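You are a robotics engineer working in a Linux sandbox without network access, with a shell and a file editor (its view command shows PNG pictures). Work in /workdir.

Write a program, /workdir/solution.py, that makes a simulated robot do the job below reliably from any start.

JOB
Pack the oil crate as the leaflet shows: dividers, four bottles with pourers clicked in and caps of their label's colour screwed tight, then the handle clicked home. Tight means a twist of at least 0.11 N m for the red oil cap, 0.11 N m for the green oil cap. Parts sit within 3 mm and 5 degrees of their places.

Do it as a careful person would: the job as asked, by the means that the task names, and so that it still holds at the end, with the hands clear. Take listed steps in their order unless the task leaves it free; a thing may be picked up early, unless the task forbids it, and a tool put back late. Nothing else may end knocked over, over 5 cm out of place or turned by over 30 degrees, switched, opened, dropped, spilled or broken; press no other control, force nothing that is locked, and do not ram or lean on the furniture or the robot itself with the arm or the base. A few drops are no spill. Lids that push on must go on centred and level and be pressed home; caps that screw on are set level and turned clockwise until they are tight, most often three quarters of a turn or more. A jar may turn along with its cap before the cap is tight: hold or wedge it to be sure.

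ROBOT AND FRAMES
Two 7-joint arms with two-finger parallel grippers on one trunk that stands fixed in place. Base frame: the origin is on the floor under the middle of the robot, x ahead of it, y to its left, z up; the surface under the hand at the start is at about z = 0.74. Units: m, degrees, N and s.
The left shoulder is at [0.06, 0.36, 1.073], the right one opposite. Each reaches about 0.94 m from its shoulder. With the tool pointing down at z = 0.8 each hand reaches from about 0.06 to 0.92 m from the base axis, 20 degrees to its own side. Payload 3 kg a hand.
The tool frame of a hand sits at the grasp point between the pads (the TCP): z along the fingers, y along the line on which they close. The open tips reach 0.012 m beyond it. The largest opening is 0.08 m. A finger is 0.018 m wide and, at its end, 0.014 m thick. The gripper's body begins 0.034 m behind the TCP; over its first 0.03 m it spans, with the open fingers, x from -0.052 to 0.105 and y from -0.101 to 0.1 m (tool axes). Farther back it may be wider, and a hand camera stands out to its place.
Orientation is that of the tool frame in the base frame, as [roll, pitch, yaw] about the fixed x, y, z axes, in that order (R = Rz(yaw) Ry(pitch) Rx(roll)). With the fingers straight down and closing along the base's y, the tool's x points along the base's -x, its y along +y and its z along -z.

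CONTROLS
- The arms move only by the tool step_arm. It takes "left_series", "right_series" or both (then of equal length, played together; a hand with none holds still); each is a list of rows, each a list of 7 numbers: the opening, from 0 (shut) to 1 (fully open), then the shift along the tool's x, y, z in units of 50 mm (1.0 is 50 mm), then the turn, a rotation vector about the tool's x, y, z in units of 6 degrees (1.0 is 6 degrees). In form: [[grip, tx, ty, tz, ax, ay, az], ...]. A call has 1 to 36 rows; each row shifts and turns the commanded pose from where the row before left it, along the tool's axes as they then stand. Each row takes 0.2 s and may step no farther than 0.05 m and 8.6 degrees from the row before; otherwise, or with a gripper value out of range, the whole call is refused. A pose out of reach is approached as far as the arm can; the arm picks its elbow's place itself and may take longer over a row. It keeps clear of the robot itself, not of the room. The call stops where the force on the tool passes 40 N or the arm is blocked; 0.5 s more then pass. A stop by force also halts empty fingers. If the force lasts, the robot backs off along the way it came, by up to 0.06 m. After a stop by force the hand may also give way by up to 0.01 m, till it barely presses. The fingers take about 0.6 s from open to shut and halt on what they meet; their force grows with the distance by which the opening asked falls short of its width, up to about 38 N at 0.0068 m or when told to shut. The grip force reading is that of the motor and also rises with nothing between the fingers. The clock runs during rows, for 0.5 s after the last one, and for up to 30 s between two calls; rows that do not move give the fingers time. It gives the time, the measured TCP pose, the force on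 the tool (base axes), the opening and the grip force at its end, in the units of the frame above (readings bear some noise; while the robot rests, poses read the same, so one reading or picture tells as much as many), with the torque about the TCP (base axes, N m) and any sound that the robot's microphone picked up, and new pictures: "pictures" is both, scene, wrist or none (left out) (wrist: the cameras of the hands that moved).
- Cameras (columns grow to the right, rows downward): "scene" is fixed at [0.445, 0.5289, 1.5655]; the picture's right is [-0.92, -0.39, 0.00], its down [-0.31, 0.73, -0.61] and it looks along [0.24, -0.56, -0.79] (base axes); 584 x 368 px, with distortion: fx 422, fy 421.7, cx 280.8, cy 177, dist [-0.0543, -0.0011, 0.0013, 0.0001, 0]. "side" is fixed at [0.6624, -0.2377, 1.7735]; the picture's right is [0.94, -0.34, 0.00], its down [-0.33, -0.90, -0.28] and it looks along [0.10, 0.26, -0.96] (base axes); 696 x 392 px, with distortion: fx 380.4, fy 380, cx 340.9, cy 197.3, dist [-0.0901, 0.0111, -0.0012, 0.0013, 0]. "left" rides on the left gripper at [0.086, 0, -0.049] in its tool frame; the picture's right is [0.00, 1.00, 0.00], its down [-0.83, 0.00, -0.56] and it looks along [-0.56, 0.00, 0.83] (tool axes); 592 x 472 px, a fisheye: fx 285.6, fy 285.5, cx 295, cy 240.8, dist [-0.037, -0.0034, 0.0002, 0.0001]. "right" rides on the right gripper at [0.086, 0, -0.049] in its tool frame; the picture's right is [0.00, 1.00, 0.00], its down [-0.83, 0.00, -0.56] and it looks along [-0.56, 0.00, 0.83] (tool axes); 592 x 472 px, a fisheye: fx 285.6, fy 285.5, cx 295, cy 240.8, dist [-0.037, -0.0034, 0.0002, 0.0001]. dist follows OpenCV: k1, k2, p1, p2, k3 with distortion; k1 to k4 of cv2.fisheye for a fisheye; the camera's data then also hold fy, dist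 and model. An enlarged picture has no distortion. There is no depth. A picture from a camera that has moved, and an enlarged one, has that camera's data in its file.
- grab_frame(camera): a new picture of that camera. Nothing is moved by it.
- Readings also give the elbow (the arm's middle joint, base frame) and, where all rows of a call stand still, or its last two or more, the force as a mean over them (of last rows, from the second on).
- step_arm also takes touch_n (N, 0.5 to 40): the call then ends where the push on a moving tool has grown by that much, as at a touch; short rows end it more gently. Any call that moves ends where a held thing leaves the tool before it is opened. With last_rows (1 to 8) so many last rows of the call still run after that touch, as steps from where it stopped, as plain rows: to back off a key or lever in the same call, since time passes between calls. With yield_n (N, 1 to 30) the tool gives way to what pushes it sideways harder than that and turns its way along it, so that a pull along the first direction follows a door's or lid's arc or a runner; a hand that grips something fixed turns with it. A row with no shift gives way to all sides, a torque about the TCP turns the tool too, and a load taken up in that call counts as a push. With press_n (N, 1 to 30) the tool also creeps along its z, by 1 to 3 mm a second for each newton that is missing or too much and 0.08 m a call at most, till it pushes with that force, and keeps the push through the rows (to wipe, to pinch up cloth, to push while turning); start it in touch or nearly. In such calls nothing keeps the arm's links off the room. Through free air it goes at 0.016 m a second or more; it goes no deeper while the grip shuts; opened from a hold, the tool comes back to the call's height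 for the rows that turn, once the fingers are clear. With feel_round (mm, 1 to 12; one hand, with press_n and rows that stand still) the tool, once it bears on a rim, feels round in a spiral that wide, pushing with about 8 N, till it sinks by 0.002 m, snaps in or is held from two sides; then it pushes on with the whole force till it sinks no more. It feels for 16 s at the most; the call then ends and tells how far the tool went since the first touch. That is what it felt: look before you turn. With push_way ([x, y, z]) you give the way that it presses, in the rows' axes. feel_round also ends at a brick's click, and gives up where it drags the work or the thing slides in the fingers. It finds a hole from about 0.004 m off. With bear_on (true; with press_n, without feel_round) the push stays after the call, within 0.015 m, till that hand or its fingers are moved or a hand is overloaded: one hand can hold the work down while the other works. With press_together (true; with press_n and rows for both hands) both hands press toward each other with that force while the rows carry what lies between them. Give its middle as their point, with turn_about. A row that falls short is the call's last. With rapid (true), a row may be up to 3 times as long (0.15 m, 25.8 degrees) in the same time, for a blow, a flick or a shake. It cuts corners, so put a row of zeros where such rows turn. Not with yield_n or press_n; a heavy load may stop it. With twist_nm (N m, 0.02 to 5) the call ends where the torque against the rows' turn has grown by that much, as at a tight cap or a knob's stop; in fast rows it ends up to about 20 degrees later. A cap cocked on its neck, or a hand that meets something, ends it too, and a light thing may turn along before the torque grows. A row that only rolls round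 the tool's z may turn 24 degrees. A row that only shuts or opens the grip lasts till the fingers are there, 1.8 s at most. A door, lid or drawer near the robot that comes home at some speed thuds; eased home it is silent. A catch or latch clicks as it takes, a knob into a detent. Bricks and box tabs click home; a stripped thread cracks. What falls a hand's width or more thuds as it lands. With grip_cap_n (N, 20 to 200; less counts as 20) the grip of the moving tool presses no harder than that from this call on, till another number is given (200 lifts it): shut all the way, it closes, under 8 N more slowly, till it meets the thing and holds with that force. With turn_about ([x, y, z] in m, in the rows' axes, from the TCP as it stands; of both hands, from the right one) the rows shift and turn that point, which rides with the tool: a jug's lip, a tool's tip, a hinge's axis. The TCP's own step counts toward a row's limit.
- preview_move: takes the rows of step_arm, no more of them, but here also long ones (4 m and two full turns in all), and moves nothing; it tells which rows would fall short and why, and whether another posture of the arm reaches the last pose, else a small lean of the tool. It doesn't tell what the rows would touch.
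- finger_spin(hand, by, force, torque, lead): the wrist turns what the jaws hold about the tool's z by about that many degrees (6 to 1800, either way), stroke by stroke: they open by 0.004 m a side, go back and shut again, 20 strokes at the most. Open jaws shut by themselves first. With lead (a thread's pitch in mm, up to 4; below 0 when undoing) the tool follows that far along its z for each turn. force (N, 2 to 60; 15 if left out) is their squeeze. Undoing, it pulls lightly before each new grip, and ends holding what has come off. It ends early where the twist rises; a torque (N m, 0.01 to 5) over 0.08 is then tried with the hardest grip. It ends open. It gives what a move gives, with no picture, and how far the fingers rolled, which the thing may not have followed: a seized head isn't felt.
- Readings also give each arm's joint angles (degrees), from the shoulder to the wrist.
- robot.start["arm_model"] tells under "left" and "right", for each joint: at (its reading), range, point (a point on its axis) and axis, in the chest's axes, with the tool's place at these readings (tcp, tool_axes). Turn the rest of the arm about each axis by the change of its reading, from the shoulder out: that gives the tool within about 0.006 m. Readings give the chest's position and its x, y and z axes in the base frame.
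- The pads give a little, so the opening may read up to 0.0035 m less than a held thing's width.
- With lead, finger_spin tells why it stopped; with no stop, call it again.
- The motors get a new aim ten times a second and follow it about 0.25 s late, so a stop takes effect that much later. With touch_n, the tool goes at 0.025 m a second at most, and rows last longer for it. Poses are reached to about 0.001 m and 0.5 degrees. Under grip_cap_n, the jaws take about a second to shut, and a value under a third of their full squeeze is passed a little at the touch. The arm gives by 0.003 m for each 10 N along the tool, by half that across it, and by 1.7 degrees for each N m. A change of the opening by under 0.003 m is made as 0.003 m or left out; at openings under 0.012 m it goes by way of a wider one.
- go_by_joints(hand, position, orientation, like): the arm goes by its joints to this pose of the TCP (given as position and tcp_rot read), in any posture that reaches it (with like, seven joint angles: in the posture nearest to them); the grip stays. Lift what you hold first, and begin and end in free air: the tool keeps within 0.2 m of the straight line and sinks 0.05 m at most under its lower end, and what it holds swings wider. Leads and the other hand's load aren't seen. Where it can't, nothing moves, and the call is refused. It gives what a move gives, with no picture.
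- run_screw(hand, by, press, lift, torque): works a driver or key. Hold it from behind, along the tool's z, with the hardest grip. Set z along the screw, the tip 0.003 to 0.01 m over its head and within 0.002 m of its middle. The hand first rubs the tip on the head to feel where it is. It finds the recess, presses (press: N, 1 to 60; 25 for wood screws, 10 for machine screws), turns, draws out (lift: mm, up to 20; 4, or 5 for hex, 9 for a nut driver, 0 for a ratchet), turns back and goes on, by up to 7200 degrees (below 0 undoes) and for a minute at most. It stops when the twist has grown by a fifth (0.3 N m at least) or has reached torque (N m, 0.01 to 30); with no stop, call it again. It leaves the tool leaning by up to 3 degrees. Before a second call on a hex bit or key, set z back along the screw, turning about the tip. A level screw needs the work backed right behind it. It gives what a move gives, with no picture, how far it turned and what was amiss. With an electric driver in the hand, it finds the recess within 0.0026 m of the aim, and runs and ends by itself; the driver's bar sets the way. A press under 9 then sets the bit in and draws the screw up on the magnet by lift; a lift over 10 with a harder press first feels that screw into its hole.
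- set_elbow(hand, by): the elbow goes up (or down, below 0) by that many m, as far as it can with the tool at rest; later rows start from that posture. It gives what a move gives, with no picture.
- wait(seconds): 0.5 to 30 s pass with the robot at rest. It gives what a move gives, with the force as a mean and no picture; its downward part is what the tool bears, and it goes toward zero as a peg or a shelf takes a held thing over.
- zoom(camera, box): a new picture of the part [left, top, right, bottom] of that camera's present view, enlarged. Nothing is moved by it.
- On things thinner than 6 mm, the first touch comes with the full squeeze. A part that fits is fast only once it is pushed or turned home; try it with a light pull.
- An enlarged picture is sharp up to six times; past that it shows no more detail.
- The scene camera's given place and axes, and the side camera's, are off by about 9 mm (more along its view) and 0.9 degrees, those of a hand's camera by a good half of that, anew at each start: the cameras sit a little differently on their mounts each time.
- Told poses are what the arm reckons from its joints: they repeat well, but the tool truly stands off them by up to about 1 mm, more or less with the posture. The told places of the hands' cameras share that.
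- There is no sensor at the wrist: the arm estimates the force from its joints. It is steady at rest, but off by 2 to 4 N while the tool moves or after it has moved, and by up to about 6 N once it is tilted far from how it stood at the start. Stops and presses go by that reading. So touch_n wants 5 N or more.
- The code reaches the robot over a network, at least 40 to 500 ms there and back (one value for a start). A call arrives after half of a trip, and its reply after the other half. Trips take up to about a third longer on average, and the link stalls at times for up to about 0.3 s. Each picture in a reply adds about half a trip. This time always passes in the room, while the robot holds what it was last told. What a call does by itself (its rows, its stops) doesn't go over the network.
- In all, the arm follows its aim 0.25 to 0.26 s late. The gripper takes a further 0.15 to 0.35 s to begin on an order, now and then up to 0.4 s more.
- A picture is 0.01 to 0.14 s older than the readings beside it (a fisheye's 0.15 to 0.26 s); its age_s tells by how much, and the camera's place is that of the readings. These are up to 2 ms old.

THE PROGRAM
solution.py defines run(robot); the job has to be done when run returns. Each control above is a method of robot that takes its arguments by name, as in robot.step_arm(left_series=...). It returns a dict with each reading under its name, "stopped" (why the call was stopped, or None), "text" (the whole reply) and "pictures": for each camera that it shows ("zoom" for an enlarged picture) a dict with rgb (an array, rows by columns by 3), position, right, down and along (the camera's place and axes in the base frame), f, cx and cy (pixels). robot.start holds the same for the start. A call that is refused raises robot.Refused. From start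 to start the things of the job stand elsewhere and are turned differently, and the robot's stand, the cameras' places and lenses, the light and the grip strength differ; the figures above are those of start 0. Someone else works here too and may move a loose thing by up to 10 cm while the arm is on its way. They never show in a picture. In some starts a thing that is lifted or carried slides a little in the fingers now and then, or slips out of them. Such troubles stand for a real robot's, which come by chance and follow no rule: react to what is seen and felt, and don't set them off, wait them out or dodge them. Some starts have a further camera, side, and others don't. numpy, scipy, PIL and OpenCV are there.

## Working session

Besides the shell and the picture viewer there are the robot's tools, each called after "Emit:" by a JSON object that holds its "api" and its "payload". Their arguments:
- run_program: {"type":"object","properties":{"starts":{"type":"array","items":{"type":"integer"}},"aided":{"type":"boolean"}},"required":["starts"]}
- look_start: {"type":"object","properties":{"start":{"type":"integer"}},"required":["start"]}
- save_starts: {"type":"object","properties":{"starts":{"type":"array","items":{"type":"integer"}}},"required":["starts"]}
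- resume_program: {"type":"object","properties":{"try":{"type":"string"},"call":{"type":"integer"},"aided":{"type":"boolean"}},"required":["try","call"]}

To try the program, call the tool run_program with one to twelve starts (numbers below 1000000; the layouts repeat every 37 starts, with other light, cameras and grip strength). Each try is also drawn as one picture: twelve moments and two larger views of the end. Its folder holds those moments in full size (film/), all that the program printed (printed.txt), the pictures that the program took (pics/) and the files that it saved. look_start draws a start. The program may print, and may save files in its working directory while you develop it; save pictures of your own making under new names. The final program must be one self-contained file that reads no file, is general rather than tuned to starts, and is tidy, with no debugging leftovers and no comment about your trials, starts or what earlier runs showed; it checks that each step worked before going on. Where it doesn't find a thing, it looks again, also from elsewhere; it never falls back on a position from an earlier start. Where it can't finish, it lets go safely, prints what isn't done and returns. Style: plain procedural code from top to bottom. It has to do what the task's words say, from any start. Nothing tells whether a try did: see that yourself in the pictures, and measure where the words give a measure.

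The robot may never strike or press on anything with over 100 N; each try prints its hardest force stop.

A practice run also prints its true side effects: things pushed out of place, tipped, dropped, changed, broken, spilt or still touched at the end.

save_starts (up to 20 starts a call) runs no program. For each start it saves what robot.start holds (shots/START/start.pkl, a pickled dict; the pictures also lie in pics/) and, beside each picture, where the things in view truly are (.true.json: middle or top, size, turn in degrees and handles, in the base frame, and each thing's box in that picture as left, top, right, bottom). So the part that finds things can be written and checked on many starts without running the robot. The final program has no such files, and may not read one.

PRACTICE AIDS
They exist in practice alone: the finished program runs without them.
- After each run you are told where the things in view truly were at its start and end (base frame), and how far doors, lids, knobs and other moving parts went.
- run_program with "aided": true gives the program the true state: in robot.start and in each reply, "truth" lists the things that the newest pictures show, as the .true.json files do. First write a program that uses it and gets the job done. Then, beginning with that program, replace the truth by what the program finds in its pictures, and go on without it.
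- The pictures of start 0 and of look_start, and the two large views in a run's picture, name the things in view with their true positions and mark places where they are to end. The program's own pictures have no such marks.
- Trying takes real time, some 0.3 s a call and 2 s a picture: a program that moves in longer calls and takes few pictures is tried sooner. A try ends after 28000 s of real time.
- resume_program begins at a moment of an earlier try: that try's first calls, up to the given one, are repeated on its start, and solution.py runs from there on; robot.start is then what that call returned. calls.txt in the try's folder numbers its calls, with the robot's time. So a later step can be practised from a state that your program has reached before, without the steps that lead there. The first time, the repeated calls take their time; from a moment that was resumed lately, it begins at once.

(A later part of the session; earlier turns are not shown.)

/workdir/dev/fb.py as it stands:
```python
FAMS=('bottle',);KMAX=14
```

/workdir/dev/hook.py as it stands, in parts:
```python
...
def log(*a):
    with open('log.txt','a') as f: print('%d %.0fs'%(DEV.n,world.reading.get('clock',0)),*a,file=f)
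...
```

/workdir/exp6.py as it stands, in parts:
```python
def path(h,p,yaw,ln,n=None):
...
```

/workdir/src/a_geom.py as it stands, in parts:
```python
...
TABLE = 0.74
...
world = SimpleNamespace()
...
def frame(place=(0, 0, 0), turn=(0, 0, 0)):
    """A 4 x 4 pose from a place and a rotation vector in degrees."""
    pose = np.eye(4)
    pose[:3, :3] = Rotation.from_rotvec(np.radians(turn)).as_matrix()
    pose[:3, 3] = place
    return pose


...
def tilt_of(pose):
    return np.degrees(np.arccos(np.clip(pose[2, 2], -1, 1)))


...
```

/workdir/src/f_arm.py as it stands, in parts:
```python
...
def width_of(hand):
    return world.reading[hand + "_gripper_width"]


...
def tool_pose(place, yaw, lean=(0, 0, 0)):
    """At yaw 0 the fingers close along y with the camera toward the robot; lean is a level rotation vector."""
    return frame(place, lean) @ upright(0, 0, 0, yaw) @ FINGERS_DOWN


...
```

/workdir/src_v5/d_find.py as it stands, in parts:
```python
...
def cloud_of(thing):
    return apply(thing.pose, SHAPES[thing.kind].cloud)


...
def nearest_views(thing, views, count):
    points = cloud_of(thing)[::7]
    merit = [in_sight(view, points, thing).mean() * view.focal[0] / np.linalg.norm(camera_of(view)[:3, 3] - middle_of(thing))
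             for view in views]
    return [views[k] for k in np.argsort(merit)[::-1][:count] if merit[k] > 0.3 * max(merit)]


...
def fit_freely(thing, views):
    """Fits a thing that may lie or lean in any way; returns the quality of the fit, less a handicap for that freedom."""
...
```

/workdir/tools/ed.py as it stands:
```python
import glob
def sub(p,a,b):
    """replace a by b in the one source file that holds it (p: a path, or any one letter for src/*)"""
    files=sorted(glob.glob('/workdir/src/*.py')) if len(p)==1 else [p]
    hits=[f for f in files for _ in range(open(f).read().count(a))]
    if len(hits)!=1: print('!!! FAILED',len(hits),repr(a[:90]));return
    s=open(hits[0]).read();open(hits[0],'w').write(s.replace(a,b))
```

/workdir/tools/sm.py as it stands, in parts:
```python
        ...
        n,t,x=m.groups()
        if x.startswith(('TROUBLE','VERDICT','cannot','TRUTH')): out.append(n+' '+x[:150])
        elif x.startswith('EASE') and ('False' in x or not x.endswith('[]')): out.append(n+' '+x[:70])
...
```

Emit:
{"api": "run_program", "payload": {"starts": [2,3,4,5], "aided": true}}

```text
start 2: the program ran to its end; ended at 253 s after 103 calls; force stops 0; side effects: none; picture: runs/038_start2/film.png
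truly, at the start (base frame, m): oil gift crate middle [0.705, -0.045, 0.773], turned -74.0 degrees; slotted divider middle [0.795, 0.218, 0.773], turned -87.0 degrees; slotted divider middle [0.84, 0.22, 0.773], turned -87.0 degrees; sesame oil bottle middle [0.726, 0.226, 0.809], turned -109.0 degrees; sesame oil bottle middle [0.755, -0.36, 0.809], turned -39.0 degrees; perilla oil bottle middle [0.7, 0.143, 0.809], turned 128.0 degrees; perilla oil bottle middle [0.744, -0.24, 0.809], turned -90.0 degrees; oil pourer middle [0.584, 0.316, 0.756], turned 117.0 degrees; red oil cap middle [0.625, 0.123, 0.76], turned -87.0 degrees; oil pourer middle [0.687, -0.376, 0.756], turned 102.0 degrees; red oil cap middle [0.66, -0.245, 0.76], turned -128.0 degrees; oil pourer middle [0.604, 0.187, 0.756], turned -63.0 degrees; green oil cap middle [0.649, 0.291, 0.76], turned -167.0 degrees; oil pourer middle [0.648, -0.39, 0.756], turned 174.0 degrees; green oil cap middle [0.678, -0.472, 0.755], turned -168.0 degrees; crate handle middle [0.83, -0.325, 0.825], turned -90.0 degrees
truly, at the end (base frame, m): oil gift crate middle [0.685, -0.016, 0.773], turned -74.0 degrees; slotted divider middle [0.686, -0.016, 0.776], turned -74.0 degrees; slotted divider middle [0.686, -0.016, 0.776], turned -163.0 degrees; sesame oil bottle middle [0.696, 0.376, 0.804], turned -100.0 degrees; sesame oil bottle middle [0.755, -0.36, 0.809], turned -39.0 degrees; perilla oil bottle middle [0.7, 0.143, 0.809], turned 128.0 degrees; perilla oil bottle middle [0.744, -0.24, 0.809], turned -90.0 degrees; oil pourer middle [0.584, 0.316, 0.756], turned 117.0 degrees; red oil cap middle [0.625, 0.123, 0.76], turned -87.0 degrees; oil pourer middle [0.687, -0.376, 0.756], turned 102.0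 degrees; red oil cap middle [0.66, -0.245, 0.76], turned -128.0 degrees; oil pourer middle [0.604, 0.187, 0.756], turned -63.0 degrees; green oil cap middle [0.649, 0.291, 0.76], turned -167.0 degrees; oil pourer middle [0.648, -0.39, 0.756], turned 174.0 degrees; green oil cap middle [0.678, -0.472, 0.755], turned -168.0 degrees; crate handle middle [0.83, -0.325, 0.825], turned -90.0 degrees
Trouble: the red bottle slipped out of the left hand.
Trouble: the divider slipped out of the left hand.
VERDICT 15 13

start 3: the program ran to its end; ended at 1403 s after 235 calls; force stops 0; side effects: none; picture: runs/038_start3/film.png
truly, at the start (base frame, m): oil gift crate middle [0.579, -0.15, 0.773], turned 176.0 degrees; slotted divider middle [0.698, 0.113, 0.773], turned -91.0 degrees; slotted divider middle [0.743, 0.112, 0.773], turned -91.0 degrees; sesame oil bottle middle [0.624, 0.164, 0.809], turned -91.0 degrees; sesame oil bottle middle [0.62, -0.425, 0.809], turned -90.0 degrees; perilla oil bottle middle [0.641, 0.075, 0.809], turned 124.0 degrees; perilla oil bottle middle [0.587, -0.308, 0.809], turned -49.0 degrees; oil pourer middle [0.524, 0.168, 0.756], turned -14.0 degrees; red oil cap middle [0.456, 0.113, 0.755], turned 100.0 degrees; oil pourer middle [0.587, -0.374, 0.756], turned -10.0 degrees; red oil cap middle [0.515, -0.321, 0.76], turned 82.0 degrees; oil pourer middle [0.454, 0.04, 0.751], turned 80.0 degrees; green oil cap middle [0.61, 0.282, 0.755], turned -60.0 degrees; oil pourer middle [0.527, -0.39, 0.756], turned 35.0 degrees; green oil cap middle [0.552, -0.462, 0.76], turned -169.0 degrees; crate handle middle [0.73, -0.375, 0.825], turned -90.0 degrees
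truly, at the end (base frame, m): oil gift crate middle [0.579, -0.15, 0.773], turned 176.0 degrees; slotted divider middle [0.579, -0.153, 0.781], turned -18.0 degrees; slotted divider middle [0.743, 0.112, 0.773], turned -91.0 degrees; sesame oil bottle middle [0.624, 0.164, 0.809], turned -91.0 degrees; sesame oil bottle middle [0.62, -0.425, 0.809], turned -90.0 degrees; perilla oil bottle middle [0.542, 0.074, 0.809], turned 121.0 degrees; perilla oil bottle middle [0.587, -0.308, 0.809], turned -49.0 degrees; oil pourer middle [0.524, 0.168, 0.756], turned -14.0 degrees; red oil cap middle [0.456, 0.113, 0.755], turned 100.0 degrees; oil pourer middle [0.587, -0.374, 0.756], turned -10.0 degrees; red oil cap middle [0.515, -0.321, 0.76], turned 82.0 degrees; oil pourer middle [0.454, 0.04, 0.751], turned 80.0 degrees; green oil cap middle [0.61, 0.282, 0.755], turned -60.0 degrees; oil pourer middle [0.527, -0.39, 0.756], turned 35.0 degrees; green oil cap middle [0.552, -0.462, 0.76], turned -169.0 degrees; crate handle middle [0.73, -0.375, 0.825], turned -90.0 degrees
Trouble: the divider slipped out of the left hand.
Trouble: no way is found to pack a divider.
Trouble: the divider isn't where it was.
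Trouble: can't find: divider.
Trouble: can't find: divider.
Trouble: the divider isn't where it was.
Trouble: can't find: divider.
Trouble: the divider isn't where it was.
Trouble: the divider isn't where it was.
Trouble: can't find: divider.
Not done: divider, divider, green bottle, red bottle, green bottle, red bottle, pourer, pourer, pourer, pourer, green cap, red cap, green cap, red cap, handle.
VERDICT 16 15

start 4: the program ran to its end; ended at 261 s after 88 calls; force stops 0; side effects: none; picture: runs/038_start4/film.png
truly, at the start (base frame, m): oil gift crate middle [0.633, 0.044, 0.773], turned 124.0 degrees; slotted divider middle [0.695, 0.285, 0.773], turned -90.0 degrees; slotted divider middle [0.74, 0.285, 0.773], turned -90.0 degrees; sesame oil bottle middle [0.646, 0.31, 0.809], turned 94.0 degrees; sesame oil bottle middle [0.603, -0.271, 0.809], turned -91.0 degrees; perilla oil bottle middle [0.588, 0.21, 0.809], turned -28.0 degrees; perilla oil bottle middle [0.618, -0.14, 0.809], turned 92.0 degrees; oil pourer middle [0.539, 0.432, 0.751], turned -157.0 degrees; red oil cap middle [0.516, 0.223, 0.76], turned -102.0 degrees; oil pourer middle [0.533, -0.247, 0.756], turned -91.0 degrees; red oil cap middle [0.511, -0.177, 0.76], turned -134.0 degrees; oil pourer middle [0.452, 0.236, 0.751], turned 53.0 degrees; green oil cap middle [0.505, 0.33, 0.76], turned 169.0 degrees; oil pourer middle [0.564, -0.181, 0.756], turned 153.0 degrees; green oil cap middle [0.472, -0.363, 0.755], turned -43.0 degrees; crate handle middle [0.714, -0.224, 0.825], turned -91.0 degrees
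truly, at the end (base frame, m): 
Trouble: the divider slipped out of the left hand.

start 5: the program ran to its end; ended at 312 s after 97 calls; force stops 0; side effects: none; picture: runs/038_start5/film.png
truly, at the start (base frame, m): oil gift crate middle [0.642, 0.004, 0.773], turned 103.0 degrees; slotted divider middle [0.695, 0.285, 0.773], turned -90.0 degrees; slotted divider middle [0.74, 0.285, 0.773], turned -90.0 degrees; sesame oil bottle middle [0.625, 0.319, 0.809], turned 6.0 degrees; sesame oil bottle middle [0.627, -0.287, 0.809], turned 3.0 degrees; perilla oil bottle middle [0.62, 0.194, 0.809], turned 68.0 degrees; perilla oil bottle middle [0.654, -0.205, 0.809], turned 116.0 degrees; oil pourer middle [0.562, 0.344, 0.756], turned -45.0 degrees; red oil cap middle [0.537, 0.214, 0.76], turned -124.0 degrees; oil pourer middle [0.55, -0.253, 0.756], turned -90.0 degrees; red oil cap middle [0.52, -0.14, 0.76], turned -90.0 degrees; oil pourer middle [0.447, 0.242, 0.751], turned -63.0 degrees; green oil cap middle [0.496, 0.303, 0.76], turned 27.0 degrees; oil pourer middle [0.582, -0.184, 0.756], turned 25.0 degrees; green oil cap middle [0.492, -0.252, 0.76], turned -33.0 degrees; crate handle middle [0.73, -0.225, 0.825], turned -90.0 degrees
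truly, at the end (base frame, m): oil gift crate middle [0.642, 0.002, 0.773], turned 103.0 degrees; slotted divider middle [0.641, 0.002, 0.776], turned -77.0 degrees; slotted divider middle [0.641, 0.002, 0.776], turned -167.0 degrees; sesame oil bottle middle [0.625, 0.319, 0.809], turned 6.0 degrees; sesame oil bottle middle [0.627, -0.287, 0.809], turned 3.0 degrees; perilla oil bottle middle [0.621, 0.444, 0.804], turned 80.0 degrees; perilla oil bottle middle [0.654, -0.205, 0.809], turned 116.0 degrees; oil pourer middle [0.562, 0.344, 0.756], turned -45.0 degrees; red oil cap middle [0.537, 0.214, 0.76], turned -124.0 degrees; oil pourer middle [0.55, -0.253, 0.756], turned -90.0 degrees; red oil cap middle [0.52, -0.14, 0.76], turned -90.0 degrees; oil pourer middle [0.447, 0.242, 0.751], turned -63.0 degrees; green oil cap middle [0.496, 0.303, 0.76], turned 27.0 degrees; oil pourer middle [0.582, -0.184, 0.756], turned 25.0 degrees; green oil cap middle [0.492, -0.252, 0.76], turned -33.0 degrees; crate handle middle [0.73, -0.225, 0.825], turned -90.0 degrees
Trouble: the divider slipped out of the left hand.
solution.py:1258: RuntimeWarning: invalid value encountered in arcsin
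  sway = np.degrees(np.arcsin((thing.pose @ hold)[2, 1]))
VERDICT 15 13
```

```bash
cd /workdir; python tools/sm.py 038; for s in 2 5; do echo == $s; awk '/FORCED/{f=1} f' runs/038_start$s/log.txt | grep -v "^[0-9]* [0-9]*s     [lr] " | cut -c1-170 | head -32; done
```

```text
038_start2 252s: 24 TROUBLE the red bottle slipped out of the left hand | 55 TROUBLE the divider slipped out of the left hand | 103 VERDICT 15 ['red bottle OUT', 'red bottle OUT', 'green bottle OUT', 'green bottle OUT', 'pourer OUT', 'red cap OUT', 'pourer OUT', 'red cap OUT', 'pou
038_start3 1402s: 27 TROUBLE the divider slipped out of the left hand | 35 STOCK missing ['divider'] [] | 40 STOCK missing ['divider'] [] | 45 STOCK missing ['divider'] [] | 50 STOCK missing [] [('divider', [0.36, -0.505, 0.863], 157)] | 50 TROUBLE no way is found to pack a divider | 57 STOCK missing ['divider'] [] | 62 STOCK missing [] [('divider', [0.492, -0.649, 0.876], 29)] | 65 TROUBLE the divider isn't where it was | 72 STOCK missing ['divider'] [] | 77 STOCK missing ['divider'] [] | 82 STOCK missing ['divider'] [] | 87 STOCK missing ['divider'] [] | 87 TROUBLE can't find: divider | 94 STOCK missing ['divider'] [] | 99 STOCK missing ['divider'] [] | 104 STOCK missing ['divider'] [] | 109 STOCK missing ['divider'] [] | 109 TROUBLE can't find: divider | 116 STOCK missing ['divider'] [] | 121 STOCK missing ['divider'] [] | 126 STOCK missing ['divider'] [] | 131 STOCK missing [] [('divider', [0.582, -0.672, 0.851], 117)] | 135 TROUBLE the divider isn't where it was | 143 STOCK missing ['divider'] [] | 148 STOCK missing ['divider'] [] | 153 STOCK missing ['divider'] [] | 158 STOCK missing ['divider'] [] | 158 TROUBLE can't find: divider | 165 STOCK missing ['divider'] [] | 170 STOCK missing ['divider'] [] | 175 STOCK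 missing ['divider'] [] | 180 STOCK missing [] [('divider', [0.377, -0.489, 0.88], 20)] | 183 TROUBLE the divider isn't where it was | 190 STOCK missing ['divider'] [] | 195 STOCK missing ['divider'] [] | 200 STOCK missing ['divider'] [] | 205 STOCK missing [] [('divider', [0.395, -0.483, 0.875], 30)] | 207 TROUBLE the divider isn't where it was | 214 STOCK missing ['divider'] [] | 219 STOCK missing ['divider'] [] | 224 STOCK missing ['divider'] [] | 229 STOCK missing ['divider'] [] | 229 TROUBLE can't find: divider | 235 VERDICT 16 ['divider [0. 3. 5.] y-14 t116', 'divider OUT', 'red bottle OUT', 'red bottle OUT', 'green bottle OUT', 'green bottle OUT', 'pourer OUT', '
038_start4 258s: 27 TROUBLE the divider slipped out of the left hand | 35 STOCK missing [] [('divider', [0.708, 0.08, 0.783], 90)]
038_start5 310s: 15 TROUBLE the divider slipped out of the left hand | 23 STOCK missing [] [('divider', [0.582, 0.098, 0.744], 92)] | 43 TRUTH divider None off by [15. -0. -1.] tilt 90 | 47 STOCK missing [] [('divider', [0.556, 0.097, 0.743], 90)] | 73 EASE divider True h 0.5 wiggles ['0.8508>2.6'] | 97 VERDICT 15 ['red bottle OUT', 'red bottle OUT', 'green bottle OUT', 'green bottle OUT', 'pourer OUT', 'red cap OUT', 'pourer OUT', 'red cap OUT', 'pou
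== 2
54 145s FORCED SLIP divider 1 row 3
55 150s TROUBLE the divider slipped out of the left hand
63 173s STOCK missing [] []
63 173s STATE stage 0 cpu 46
63 173s TAKE left divider [0.792, 0.213, 0.792] yaw -87 lean 4 -> seat [0.685, -0.016, 0.795] yaw -74 lean 0 cost 0.7
65 192s   locate divider True q 0.80 n 148 moved [0.  0.3 0. ] err [-0.9 -0.3  0.2] yaw 0.2 tilt 4.4/4
69 198s   width 0.0048
71 203s   locate crate True q 0.81 n 376 moved [ 0.2  0.5 -0.8] err [ 0.2 -0.5 -0.8] yaw 0.2 tilt 0.0/0
72 205s   locate crate True q 0.83 n 359 moved [-0.2 -0.   0.3] err [ 0.  -0.5 -0.5] yaw 0.2 tilt 0.0/0
77 213s   EASE divider True h 1.1 wiggles []
81 220s   locate crate True q 0.84 n 349 moved [ 0.3 -0.1 -0. ] err [ 0.3 -0.6 -0.5] yaw 0.1 tilt 0.0/0
81 220s   locate divider True q 0.66 n 235 moved [-0.3 -0.5  0.3] err [ 0.  -0.1 -0.2] yaw -0.0 tilt 0.0/0
81 220s   HOME divider True [-0.3 -0.5  0. ] ([0.685, -0.015], -74.0)
81 220s STATE stage 1 cpu 47
81 220s TAKE left divider [0.838, 0.248, 0.792] yaw -87 lean 0 -> seat [0.712, -0.008, 0.794] yaw -164 lean 0 cost 2.5
82 224s   locate divider True q 0.76 n 131 moved [ 0.1 -0.2  0. ] err [-0.3 -0.1  0. ] yaw 0.1 tilt 179.8/180
87 229s   width 0.0045
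89 234s   locate crate True q 0.79 n 330 moved [-0.4  0.2  0.1] err [-0.  -0.4 -0.4] yaw 0.1 tilt 0.0/0
90 236s   locate crate True q 0.84 n 322 moved [-0.   0.1  0.3] err [-0.  -0.3 -0.1] yaw 0.2 tilt 0.0/0
95 245s   EASE divider True h 0.3 wiggles []
99 252s   locate crate True q 0.83 n 297 moved [ 0.3 -0.4  0. ] err [ 0.3  0.4 -0.1] yaw 0.4 tilt 0.0/0
99 252s   locate divider True q 0.69 n 156 moved [-0.3 -0.3  0.2] err [-1.   0.1  0.1] yaw -89.5 tilt 180.0/0
99 252s   HOME divider True [-0.3 -0.3  0. ] ([0.685, -0.016], -74.0)
99 252s STATE stage 2 cpu 48
103 252s VERDICT 15 ['red bottle OUT', 'red bottle OUT', 'green bottle OUT', 'green bottle OUT', 'pourer OUT', 'red cap OUT', 'pourer OUT', 'red cap OUT', 'pourer OUT', '
== 5
14 67s FORCED SLIP divider 1 row 10
15 72s TROUBLE the divider slipped out of the left hand
23 96s STOCK missing [] [('divider', [0.582, 0.098, 0.744], 92)]
23 96s STATE stage 0 cpu 51
25 130s TAKE left green bottle [0.62, 0.194, 0.866] yaw -51 lean 0 -> table [0.62, 0.444, 0.861] yaw -40 lean 0 cost 0.0
26 135s   locate green bottle True q 0.72 n 182 moved [-0.1 -0.1  0.1] err [-0.4 -0.6  0.1] yaw 0.1 tilt 0.0/0
29 141s   width 0.0262
32 147s   grip green bottle True q 0.70 n 364 change [-0.1  0.   0. ] [0.3 0.3 0.1] err [-0.9 -0.  -0. ] yaw -0.2 tilt 0.5/0
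37 154s   locate green bottle True q 0.80 n 182 moved [ 0.8 -0.   0.2] err [-0.5 -0.5  0.2] yaw -0.2 tilt 0.0/0
37 154s STATE stage 0 cpu 58
38 163s   locate divider True q 0.70 n 132 moved [ 0.3  0.2 -0.2] err [-1.3 -0.5  1.8] yaw 0.3 tilt 92.3/90
43 178s TRUTH divider None off by [15. -0. -1.] tilt 90
47 193s STOCK missing [] [('divider', [0.556, 0.097, 0.743], 90)]
47 193s STATE stage 0 cpu 69
47 193s TAKE left divider [0.513, 0.08, 0.753] yaw 22 lean 0 -> seat [0.635, 0.031, 0.795] yaw -77 lean 0 cost 8.5
49 211s   locate divider True q 0.89 n 113 moved [1.4 0.9 0. ] err [ 0.5 -0.3  0.5] yaw -0.1 tilt 90.0/90
55 223s   grip divider True q 0.89 n 92 change [-1.  -0.1  0.1] [-0.3  0.2  0.2] err [ 1.1  0.2 -0.5] yaw 0.1 tilt 44.8/45
56 231s   grip divider True q 0.83 n 185 change [ 0.5 -0.1 -0.4] [-0.3  0.  -0.1] err [ 0.4 -0.3 -0.2] yaw 0.1 tilt 44.7/45
64 244s   width 0.0044
66 252s   locate crate True q 0.82 n 338 moved [-0.1  0.4 -0.8] err [-0.9 -0.3 -0.8] yaw 0.2 tilt 0.0/0
67 254s   locate crate True q 0.84 n 328 moved [ 0.2 -0.3 -0.1] err [-0.8 -0.6 -0.9] yaw 0.2 tilt 0.0/0
73 269s   EASE divider True h 0.5 wiggles ['0.8508>2.6']
77 276s   locate crate True q 0.86 n 338 moved [ 0.3 -1.   0.2] err [-0.5 -0.6 -0.7] yaw 0.3 tilt 0.0/0
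77 276s   locate divider True q 0.76 n 217 moved [-0.3 -0.1 -0.2] err [-0.8 -0.7 -0.9] yaw 0.4 tilt 0.0/0
77 276s   HOME divider True [-0.3 -0.1  0. ] ([0.642, 0.003], 103.0)
77 276s STATE stage 1 cpu 71
77 276s TAKE left divider [0.74, 0.256, 0.792] yaw -90 lean 0 -> seat [0.614, -0.004, 0.794] yaw -167 lean 0 cost 2.4
78 281s   locate divider True q 0.91 n 131 moved [-0.3  0.2 -0.1] err [-0.4 -0.3 -0.1] yaw -0.2 tilt 180.0/180
81 285s   width 0.0044
83 290s   locate crate True q 0.83 n 322 moved [ 0.3  0.1 -0.2] err [-0.2 -0.5 -0.9] yaw 0.4 tilt 0.0/0
84 292s   locate crate True q 0.85 n 314 moved [-0.1 -0.2  0.2] err [-0.2 -0.7 -0.7] yaw 0.3 tilt 0.0/0
89 302s   EASE divider True h 0.8 wiggles []
```

```bash
cd /workdir; awk '/FORCED/{f=1} f' runs/038_start4/log.txt | cut -c1-200 | head -32; tail -5 runs/038_start4/log.txt | cut -c1-200; tail -3 runs/038_start4/calls.txt | cut -c1-200; cat runs/038_start4/printed.txt; ls runs/038_start4/ runs/038_start4/film; grep FORCED runs/038_*/log.txt; df -h /workdir | tail -1
```

```text
26 87s FORCED SLIP divider 1 row 8
27 91s TROUBLE the divider slipped out of the left hand
35 116s STOCK missing [] [('divider', [0.708, 0.08, 0.783], 90)]
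35 116s STATE stage 0 cpu 49
35 116s TAKE right divider [0.686, 0.066, 0.824] yaw 214 lean 36 -> seat [0.649, 0.021, 0.795] yaw 124 lean 0 cost 8.9
37 150s   locate divider True q 0.78 n 106 moved [ 0.3 -0.  -0.1] err [-0.   0.1  0.3] yaw -0.0 tilt 90.3/90
42 156s     l  {'touch_n': 8} [0.6871, 0.0659, 0.8233] [-179.6, 35.5, 33.5] F [-1.4, 0.1, -0.7] w 0.0739 []
45 164s   grip divider True q 0.83 n 95 change [0.3 0.  0.5] [-1.   0.7 -0.3] err [ 0.1  0.1 -0.2] yaw 0.7 tilt 43.9/44
46 172s   grip divider True q 0.72 n 237 change [ 0.   0.4 -0.4] [0.7 0.  0.2] err [-0.4  0.   0.4] yaw 0.7 tilt 44.7/44
49 177s     r  {'touch_n': 8} [0.5856, -0.0147, 1.0191] [-136.2, 10.3, -10.1] F [0.2, -0.8, 2.6] w 0.0226 []
53 189s   width 0.0046
55 195s   locate crate True q 0.89 n 336 moved [0.9 0.2 0.3] err [0.9 0.5 0.3] yaw 0.0 tilt 0.0/0
56 197s   locate crate True q 0.88 n 335 moved [-0.1  0.   0. ] err [0.8 0.5 0.3] yaw -0.0 tilt 0.0/0
59 201s     r  {'touch_n': 8} [0.649, 0.021, 0.858] [-179.8, -0.1, -56.1] F [1.1, -1.4, 2.5] w 0.0046 []
62 208s     r  {'touch_n': 6} [0.6502, 0.0213, 0.7948] [-179.8, 0.3, -56.0] F [0.0, 1.1, 2.5] w 0.0046 ['stopped in row 15 (right hand): TOUCH']
62 208s   EASE divider True h -1.0 wiggles []
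66 216s   locate crate True q 0.88 n 328 moved [1.1 0.1 0.3] err [0.9 0.6 0.5] yaw 0.0 tilt 0.0/0
66 216s   locate divider True q 0.67 n 215 moved [ 0.1 -0.2 -0.1] err [1.  0.4 0.5] yaw -0.1 tilt 0.0/0
66 216s   HOME divider True [ 0.1 -0.2  0. ] ([0.634, 0.044], 124.0)
66 216s STATE stage 1 cpu 52
66 216s TAKE left divider [0.74, 0.257, 0.792] yaw -90 lean 0 -> seat [0.612, 0.029, 0.796] yaw -146 lean 0 cost 2.2
68 227s   locate divider True q 0.69 n 131 moved [-0.2 -0.1 -0.1] err [-0.1 -0.4 -0.1] yaw -0.3 tilt 180.0/180
71 232s     l  {'touch_n': 8} [0.7393, 0.2563, 0.7914] [180.0, -0.1, 89.7] F [0.3, -0.5, -0.1] w 0.023 []
72 233s   width 0.0046
74 238s   locate crate True q 0.84 n 308 moved [-0.8  0.  -0.9] err [ 0.1  0.6 -0.3] yaw -0.0 tilt 0.0/0
75 240s   locate crate True q 0.87 n 298 moved [0.3 0.  0.2] err [ 0.4  0.7 -0.2] yaw -0.1 tilt 0.0/0
77 243s     l  {'touch_n': 8} [0.6114, 0.029, 0.8562] [-179.9, -0.3, 33.9] F [1.1, -0.1, -1.3] w 0.0046 []
80 250s     l  {'touch_n': 6} [0.6106, 0.0289, 0.7949] [179.9, 0.0, 33.8] F [2.6, 0.3, -0.1] w 0.0046 ['stopped in row 16 (left hand): TOUCH']
80 250s   EASE divider True h 0.3 wiggles []
84 258s   locate crate True q 0.85 n 289 moved [0.5 0.5 0. ] 
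84 258s   locate divider True q 0.72 n 191 moved [-0.7 -0.3  0. ] 
84 258s   HOME divider True [-0.7 -0.3  0. ] None
80 250s   EASE divider True h 0.3 wiggles []
84 258s   locate crate True q 0.85 n 289 moved [0.5 0.5 0. ] 
84 258s   locate divider True q 0.72 n 191 moved [-0.7 -0.3  0. ] 
84 258s   HOME divider True [-0.7 -0.3  0. ] None
84 258s STATE stage 2 cpu 54
86 259.5 s grab_frame
87 260.0 s grab_frame
88 260.5 s grab_frame
Trouble: the divider slipped out of the left hand.
runs/038_start4/:
calls.txt
film
film.png
fits.pkl
log.txt
pics
printed.txt
solution.py
state0007.pkl
state0021.pkl
state0035.pkl
state0066.pkl
state0084.pkl

runs/038_start4/film:
00_0s.png
01_12s.png
02_58s.png
03_70s.png
04_82s.png
05_96s.png
06_146s.png
07_164s.png
08_189s.png
09_211s.png
10_253s.png
11_261s.png
runs/038_start2/log.txt:54 145s FORCED SLIP divider 1 row 3
runs/038_start3/log.txt:26 78s FORCED SLIP divider 1 row 13
runs/038_start4/log.txt:26 87s FORCED SLIP divider 1 row 8
runs/038_start5/log.txt:14 67s FORCED SLIP divider 1 row 10
/dev/vda        252G  6.2G   75G   8% /
```

View /workdir/runs/038_start4/film.png

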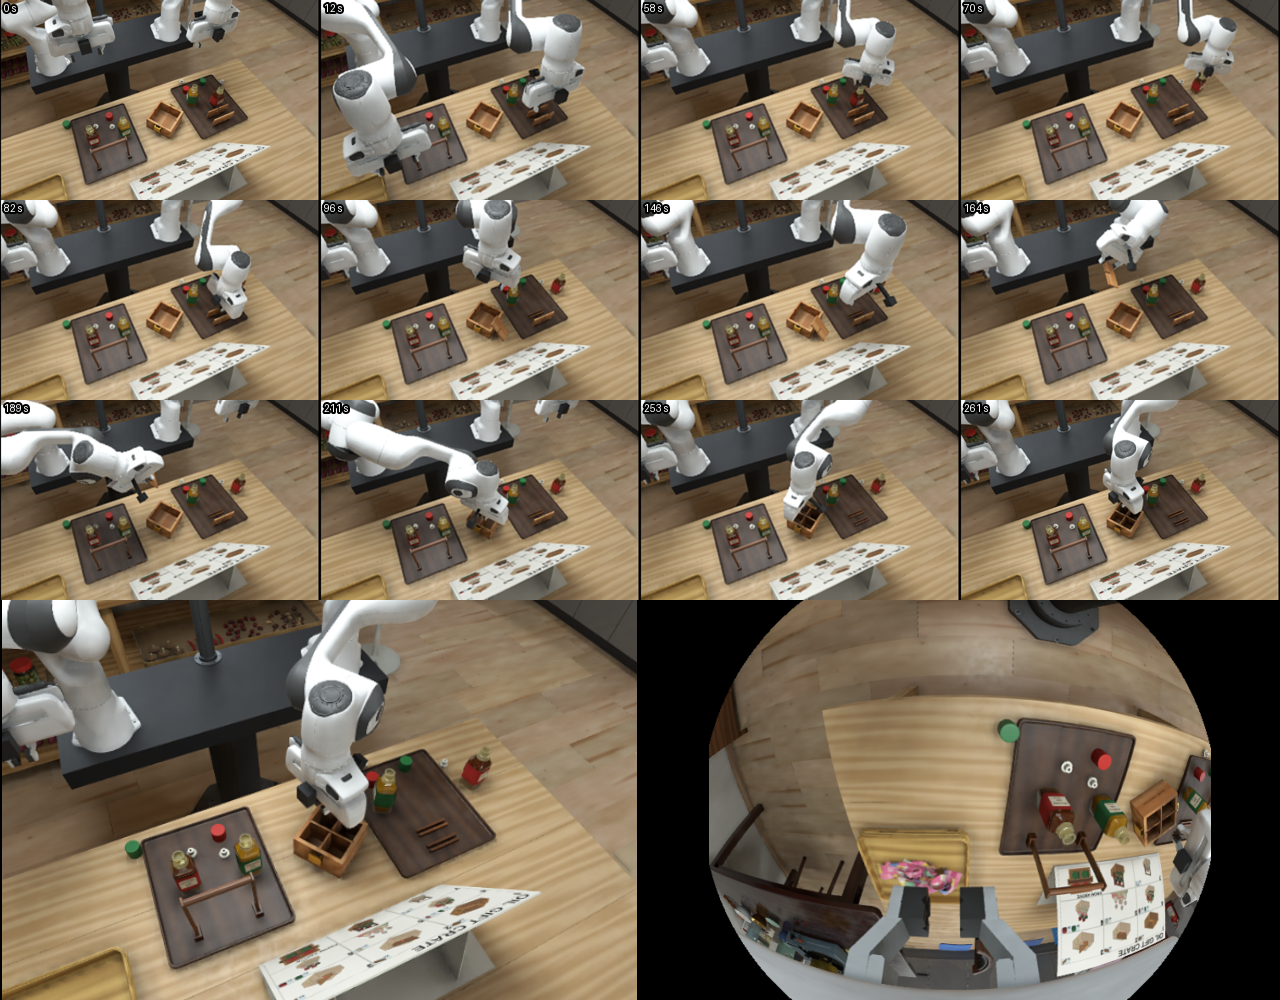

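```bash
cd /workdir; PYTHONPATH=tools python - <<'EOF'
from ed import sub
sub('g','''            sway = np.degrees(np.arcsin((thing.pose @ hold)[2, 1]))
''','''            sway = 90 - tilt_of(thing.pose @ hold @ frame(turn=(-90, 0, 0)))
''')
sub('d','''def fallen_fits(views, kind, area):''','''def is_supported(thing):
    """Tells whether a thing lies on the table or on a known thing, and not in the air."""
    points = cloud_of(thing)
    others = cKDTree(np.vstack([cloud_of(other) for other in world.things]))
    return points[:, 2].min() < TABLE + 0.022 or others.query(points)[0].min() < 0.008


def fallen_fits(views, kind, area):''')
sub('d','''            yield thing, fit_freely(thing, nearest_views(thing, views, 5))
''','''            yield thing, fit_freely(thing, nearest_views(thing, views, 5)) * is_supported(thing)
''')
EOF
python - <<'EOF'
import sys;sys.path.insert(0,'/workdir/dev')
from base import *
T=tool_pose((0,0,0),30)@frame(turn=(7,0,0))
print(np.degrees(np.arcsin(T[2,1])),90 - tilt_of(T @ frame(turn=(-90, 0, 0))))
EOF
cat > tools/after.sh <<'EOF'
#!/bin/bash
# after.sh TRY [N]: the main log lines after the slip
awk '/FORCED|slipped/{f=1} f' /workdir/runs/$1/log.txt | grep -v "^[0-9]* [0-9]*s     [lr] " | grep -v "locate crate True\|STATE\|  width" | cut -c1-${3:-150} | head -${2:-20}
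EOF
chmod +x tools/after.sh
python - <<'EOF'
import re
p='/workdir/tools/sm.py';s=open(p).read()
s=s.replace("if x.startswith(('TROUBLE','VERDICT','cannot','TRUTH')): out.append(n+' '+x[:150])","if x.startswith('VERDICT'): out.append(re.sub(r\"'[a-z ]* OUT',? ?\",'',x)[:150]+' out%d'%x.count('OUT'))\n        elif x.startswith(('TROUBLE','cannot','TRUTH','FORCED','SLIDE','PASS')): out.append(n+' '+x[:110])")
s=s.replace("' | '.join(re.sub(r'\\s+',' ',o) for o in out))","' | '.join(re.sub(r'\\s+',' ',o) for o in out)[:int(sys.argv[2]) if sys.argv[2:] else 900])")
open(p,'w').write(s)
EOF
cat >> dev/hook.py <<'EOF'
_pass_on=pass_on
def pass_on(plan):
    log('PASS',plan.thing.kind,'by',plan.passing.hand,'w %.1f'%(width_of(plan.passing.hand)*1e3));_pass_on(plan)
_plan_slide=plan_slide
def plan_slide(thing):
    p=_plan_slide(thing);log('SLIDE',thing.kind,p and ((p.way*1e3).round(),round(float(p.cost),1),[b.kind for b in p.blockers]));return p
EOF
python build.py dev dev/fb.py dev/x9.py
```

```text
-7.0 -7.000000000000028
2381 lines
```

Emit:
{"api": "run_program", "payload": {"starts": [7,8,13,14], "aided": true}}

```text
start 7: the program ran to its end; ended at 1039 s after 391 calls; force stops 0; side effects: none; picture: runs/039_start7/film.png
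truly, at the start (base frame, m): oil gift crate middle [0.645, -0.146, 0.773], turned 91.0 degrees; slotted divider middle [0.678, 0.146, 0.773], turned -87.0 degrees; slotted divider middle [0.723, 0.148, 0.773], turned -87.0 degrees; sesame oil bottle middle [0.6, 0.178, 0.809], turned -127.0 degrees; sesame oil bottle middle [0.627, -0.435, 0.809], turned 127.0 degrees; perilla oil bottle middle [0.637, 0.1, 0.809], turned -176.0 degrees; perilla oil bottle middle [0.657, -0.332, 0.809], turned -118.0 degrees; oil pourer middle [0.494, -0.01, 0.751], turned 49.0 degrees; red oil cap middle [0.478, 0.051, 0.76], turned -105.0 degrees; oil pourer middle [0.55, -0.403, 0.756], turned -90.0 degrees; red oil cap middle [0.52, -0.29, 0.76], turned -90.0 degrees; oil pourer middle [0.534, 0.111, 0.756], turned -87.0 degrees; green oil cap middle [0.485, 0.161, 0.76], turned 55.0 degrees; oil pourer middle [0.564, -0.29, 0.756], turned -106.0 degrees; green oil cap middle [0.501, -0.375, 0.76], turned 25.0 degrees; crate handle middle [0.73, -0.375, 0.825], turned -90.0 degrees
truly, at the end (base frame, m): oil gift crate middle [0.615, -0.106, 0.773], turned 91.0 degrees; slotted divider middle [0.615, -0.106, 0.776], turned -89.0 degrees; slotted divider middle [0.615, -0.106, 0.776], turned 1.0 degrees; sesame oil bottle middle [0.588, -0.081, 0.812], turned -89.0 degrees; sesame oil bottle middle [0.588, -0.134, 0.812], turned -89.0 degrees; perilla oil bottle middle [0.607, 0.134, 0.768], turned 170.0 degrees; perilla oil bottle middle [0.642, -0.134, 0.812], turned -89.0 degrees; oil pourer middle [0.494, -0.01, 0.751], turned 49.0 degrees; red oil cap middle [0.479, 0.051, 0.76], turned -105.0 degrees; oil pourer middle [0.55, -0.403, 0.756], turned -90.0 degrees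; red oil cap middle [0.52, -0.29, 0.76], turned -90.0 degrees; oil pourer middle [0.535, 0.111, 0.756], turned -87.0 degrees; green oil cap middle [0.485, 0.161, 0.76], turned 55.0 degrees; oil pourer middle [0.564, -0.29, 0.756], turned -106.0 degrees; green oil cap middle [0.501, -0.375, 0.76], turned 25.0 degrees; crate handle middle [0.73, -0.375, 0.825], turned -90.0 degrees
Trouble: the green bottle slipped out of the left hand.
Trouble: the green bottle can't be made out in the fingers.
Trouble: the green bottle can't be made out in the fingers.
Trouble: the green bottle can't be made out in the fingers.
Trouble: the fingers didn't close well on the green bottle.
Trouble: the green bottle can't be made out in the fingers.
Trouble: the fingers didn't close well on the green bottle.
Trouble: the green bottle can't be made out in the fingers.
Trouble: the green bottle can't be made out in the fingers.
Trouble: the fingers didn't close well on the green bottle.
Not done: green bottle, pourer, pourer, pourer, pourer, green cap, red cap, green cap, red cap, handle.
VERDICT 15 10

start 8: the program ran to its end; ended at 361 s after 190 calls; force stops 0; side effects: none; picture: runs/039_start8/film.png
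truly, at the start (base frame, m): oil gift crate middle [0.701, -0.122, 0.773], turned -71.0 degrees; slotted divider middle [0.795, 0.135, 0.773], turned -90.0 degrees; slotted divider middle [0.84, 0.135, 0.773], turned -90.0 degrees; sesame oil bottle middle [0.717, 0.2, 0.809], turned -54.0 degrees; sesame oil bottle middle [0.648, -0.39, 0.809], turned 106.0 degrees; perilla oil bottle middle [0.726, 0.059, 0.809], turned -177.0 degrees; perilla oil bottle middle [0.723, -0.295, 0.809], turned -114.0 degrees; oil pourer middle [0.626, 0.166, 0.756], turned -36.0 degrees; red oil cap middle [0.554, 0.045, 0.755], turned 115.0 degrees; oil pourer middle [0.719, -0.358, 0.756], turned -13.0 degrees; red oil cap middle [0.625, -0.276, 0.76], turned -87.0 degrees; oil pourer middle [0.622, 0.103, 0.756], turned 28.0 degrees; green oil cap middle [0.729, 0.281, 0.755], turned 23.0 degrees; oil pourer middle [0.662, -0.321, 0.756], turned -57.0 degrees; green oil cap middle [0.56, -0.521, 0.755], turned 32.0 degrees; crate handle middle [0.83, -0.375, 0.825], turned -90.0 degrees
truly, at the end (base frame, m): oil gift crate middle [0.631, -0.092, 0.773], turned -71.0 degrees; slotted divider middle [0.631, -0.092, 0.776], turned -71.0 degrees; slotted divider middle [0.63, -0.092, 0.776], turned -161.0 degrees; sesame oil bottle middle [0.597, -0.076, 0.812], turned -70.0 degrees; sesame oil bottle middle [0.615, -0.126, 0.812], turned 109.0 degrees; perilla oil bottle middle [0.665, -0.108, 0.812], turned 109.0 degrees; perilla oil bottle middle [0.648, -0.058, 0.812], turned -71.0 degrees; oil pourer middle [0.613, 0.166, 0.756], turned -36.0 degrees; red oil cap middle [0.601, 0.045, 0.76], turned 76.0 degrees; oil pourer middle [0.719, -0.358, 0.756], turned -13.0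 degrees; red oil cap middle [0.625, -0.276, 0.76], turned -87.0 degrees; oil pourer middle [0.61, 0.103, 0.756], turned 28.0 degrees; green oil cap middle [0.73, 0.312, 0.755], turned 23.0 degrees; oil pourer middle [0.662, -0.321, 0.756], turned -57.0 degrees; green oil cap middle [0.56, -0.521, 0.755], turned 32.0 degrees; crate handle middle [0.83, -0.375, 0.825], turned -90.0 degrees
VERDICT 16 9

start 13: the program ran to its end; ended at 975 s after 416 calls; force stops 0; side effects: none; picture: runs/039_start13/film.png
truly, at the start (base frame, m): oil gift crate middle [0.69, -0.073, 0.773], turned -176.0 degrees; slotted divider middle [0.695, 0.185, 0.773], turned -90.0 degrees; slotted divider middle [0.74, 0.185, 0.773], turned -90.0 degrees; sesame oil bottle middle [0.645, 0.273, 0.809], turned -104.0 degrees; sesame oil bottle middle [0.61, -0.382, 0.809], turned -89.0 degrees; perilla oil bottle middle [0.594, 0.113, 0.809], turned 59.0 degrees; perilla oil bottle middle [0.619, -0.315, 0.809], turned -109.0 degrees; oil pourer middle [0.55, 0.213, 0.756], turned -90.0 degrees; red oil cap middle [0.496, 0.192, 0.76], turned 135.0 degrees; oil pourer middle [0.539, -0.362, 0.756], turned -89.0 degrees; red oil cap middle [0.518, -0.147, 0.755], turned 117.0 degrees; oil pourer middle [0.457, 0.123, 0.751], turned -130.0 degrees; green oil cap middle [0.54, 0.269, 0.76], turned -150.0 degrees; oil pourer middle [0.538, -0.306, 0.756], turned -89.0 degrees; green oil cap middle [0.491, -0.312, 0.76], turned 83.0 degrees; crate handle middle [0.719, -0.33, 0.825], turned -89.0 degrees
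truly, at the end (base frame, m): oil gift crate middle [0.667, -0.059, 0.773], turned -179.0 degrees; slotted divider middle [0.667, -0.059, 0.776], turned 1.0 degrees; slotted divider middle [0.667, -0.058, 0.776], turned -89.0 degrees; sesame oil bottle middle [0.694, -0.032, 0.812], turned -178.0 degrees; sesame oil bottle middle [0.639, -0.032, 0.812], turned 2.0 degrees; perilla oil bottle middle [0.693, -0.086, 0.812], turned 1.0 degrees; perilla oil bottle middle [0.64, -0.086, 0.812], turned 1.0 degrees; oil pourer middle [0.55, 0.213, 0.756], turned -90.0 degrees; red oil cap middle [0.496, 0.192, 0.76], turned 135.0 degrees; oil pourer middle [0.539, -0.362, 0.756], turned -89.0 degrees; red oil cap middle [0.518, -0.147, 0.755], turned 117.0 degrees; oil pourer middle [0.457, 0.123, 0.751], turned -130.0 degrees; green oil cap middle [0.54, 0.269, 0.76], turned -150.0 degrees; oil pourer middle [0.538, -0.306, 0.756], turned -89.0 degrees; green oil cap middle [0.491, -0.312, 0.76], turned 83.0 degrees; crate handle middle [0.719, -0.33, 0.825], turned -89.0 degrees
Trouble: the green bottle slipped out of the left hand.
Trouble: the green bottle slipped out of the right hand.
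Trouble: the green bottle won't go in.
Trouble: the green bottle can't be made out in the fingers.
Trouble: the green bottle won't go in.
Trouble: the green bottle won't go in.
Trouble: the green bottle slipped out of the right hand.
VERDICT 16 9

start 14: the program ran to its end; ended at 353 s after 169 calls; force stops 0; side effects: none; picture: runs/039_start14/film.png
truly, at the start (base frame, m): oil gift crate middle [0.795, -0.03, 0.773], turned -10.0 degrees; slotted divider middle [0.8, 0.254, 0.773], turned -91.0 degrees; slotted divider middle [0.845, 0.254, 0.773], turned -91.0 degrees; sesame oil bottle middle [0.734, 0.322, 0.809], turned -163.0 degrees; sesame oil bottle middle [0.707, -0.329, 0.809], turned -15.0 degrees; perilla oil bottle middle [0.73, 0.217, 0.809], turned 89.0 degrees; perilla oil bottle middle [0.651, -0.192, 0.809], turned -18.0 degrees; oil pourer middle [0.566, 0.087, 0.751], turned -111.0 degrees; red oil cap middle [0.646, 0.224, 0.76], turned -137.0 degrees; oil pourer middle [0.62, -0.296, 0.756], turned -86.0 degrees; red oil cap middle [0.61, -0.128, 0.755], turned 60.0 degrees; oil pourer middle [0.552, 0.129, 0.751], turned -7.0 degrees; green oil cap middle [0.658, 0.281, 0.76], turned -163.0 degrees; oil pourer middle [0.711, -0.198, 0.756], turned 43.0 degrees; green oil cap middle [0.62, -0.36, 0.76], turned -90.0 degrees; crate handle middle [0.83, -0.275, 0.825], turned -90.0 degrees
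truly, at the end (base frame, m): oil gift crate middle [0.686, -0.01, 0.773], turned -9.0 degrees; slotted divider middle [0.686, -0.01, 0.776], turned -9.0 degrees; slotted divider middle [0.686, -0.01, 0.776], turned -99.0 degrees; sesame oil bottle middle [0.656, -0.031, 0.812], turned 172.0 degrees; sesame oil bottle middle [0.708, -0.04, 0.812], turned -11.0 degrees; perilla oil bottle middle [0.663, 0.021, 0.812], turned 170.0 degrees; perilla oil bottle middle [0.718, 0.013, 0.812], turned -10.0 degrees; oil pourer middle [0.566, 0.087, 0.751], turned -111.0 degrees; red oil cap middle [0.646, 0.224, 0.76], turned -137.0 degrees; oil pourer middle [0.62, -0.296, 0.756], turned -86.0 degrees; red oil cap middle [0.61, -0.128, 0.755], turned 60.0 degrees; oil pourer middle [0.552, 0.129, 0.751], turned -7.0 degrees; green oil cap middle [0.658, 0.281, 0.76], turned -163.0 degrees; oil pourer middle [0.711, -0.198, 0.756], turned 43.0 degrees; green oil cap middle [0.62, -0.36, 0.76], turned -90.0 degrees; crate handle middle [0.83, -0.275, 0.825], turned -90.0 degrees
Trouble: the red bottle slipped out of the left hand.
VERDICT 15 9
```

```bash
cd /workdir; python tools/sm.py 039
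```

```text
039_start13 974s: 27 TRUTH divider left off by [ 1. 0. -15.] tilt 1 | 28 TRUTH divider left off by [ 1. 0. -16.] tilt 1 | 35 EASE divider False h 16.1 wiggles ['0.8108>0.2'] | 61 FORCED SLIP bottle 1 row 8 | 62 TROUBLE the green bottle slipped out of the left hand | 70 STOCK missing [] [('green bottle', [0.618, -0.001, 0.87], 1)] | 77 TROUBLE the green bottle slipped out of the right hand | 85 STOCK missing [] [('green bottle', [0.62, 0.0, 0.867], 8)] | 101 EASE green bottle False h 55.2 wiggles ['0.9254>0.3'] | 109 EASE green bottle False h 54.0 wiggles ['0.9259>0.6'] | 117 EASE green bottle False h 53.8 wiggles ['0.9254>0.2'] | 128 EASE green bottle False h 52.4 wiggles ['0.9254>0.4'] | 129 TROUBLE the green bottle won't go in | 143 STOCK missing [] [('green bottle', [0.62, -0.002, 0.867], 8)] | 153 TROUBLE the green bottle can't be made out in the fingers | 167 STOCK missing [] [('green bottle', [0.617
039_start14 351s: 76 FORCED SLIP bottle 2 row 6 | 77 'heard: thud'] | 77 TROUBLE the red bottle slipped out of the left hand | VERDICT 15 [] out9
039_start7 1038s: 24 FORCED SLIP bottle 1 row 4 | 25 'heard: thud'] | 25 TROUBLE the green bottle slipped out of the left hand | 29 TRUTH red bottle None off by [-25. 8. -0.] tilt 0 | 33 STOCK missing [] [('green bottle', [0.638, 0.179, 0.769], 91)] | 33 SLIDE green bottle (array([-31., -26., 0.]), 4.1, ['red bottle']) | 48 SLIDE green bottle (array([-31., -26., 0.]), 1.1, []) | 59 STOCK missing [] [('green bottle', [0.61, 0.156, 0.768], 90)] | 158 PASS green bottle by right w 46.8 | 160 grip green bottle True q 0.68 n 48 change [-0.9 -0.1 14.8] [ 0.3 25.7 0.1] err [ 7.8 21. -26.2] yaw -0.1 tilt 70.6/4 | 161 TRUTH green bottle right off by [ -8. -21. 26.] tilt 45 | 161 TROUBLE the green bottle can't be made out in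 the fingers | 178 STOCK missing [] [('green bottle', [0.61, 0.151, 0.768], 90)] | 183 PASS green bottle by right w 46.8 | 185 grip green bottle True q 0.69 n 48 change [ 1.5 -0. 14. ] [ 0. 25.7 
039_start8 360s: 92 FORCED SLIP bottle 1 row 12 | VERDICT 16 [] out9
```

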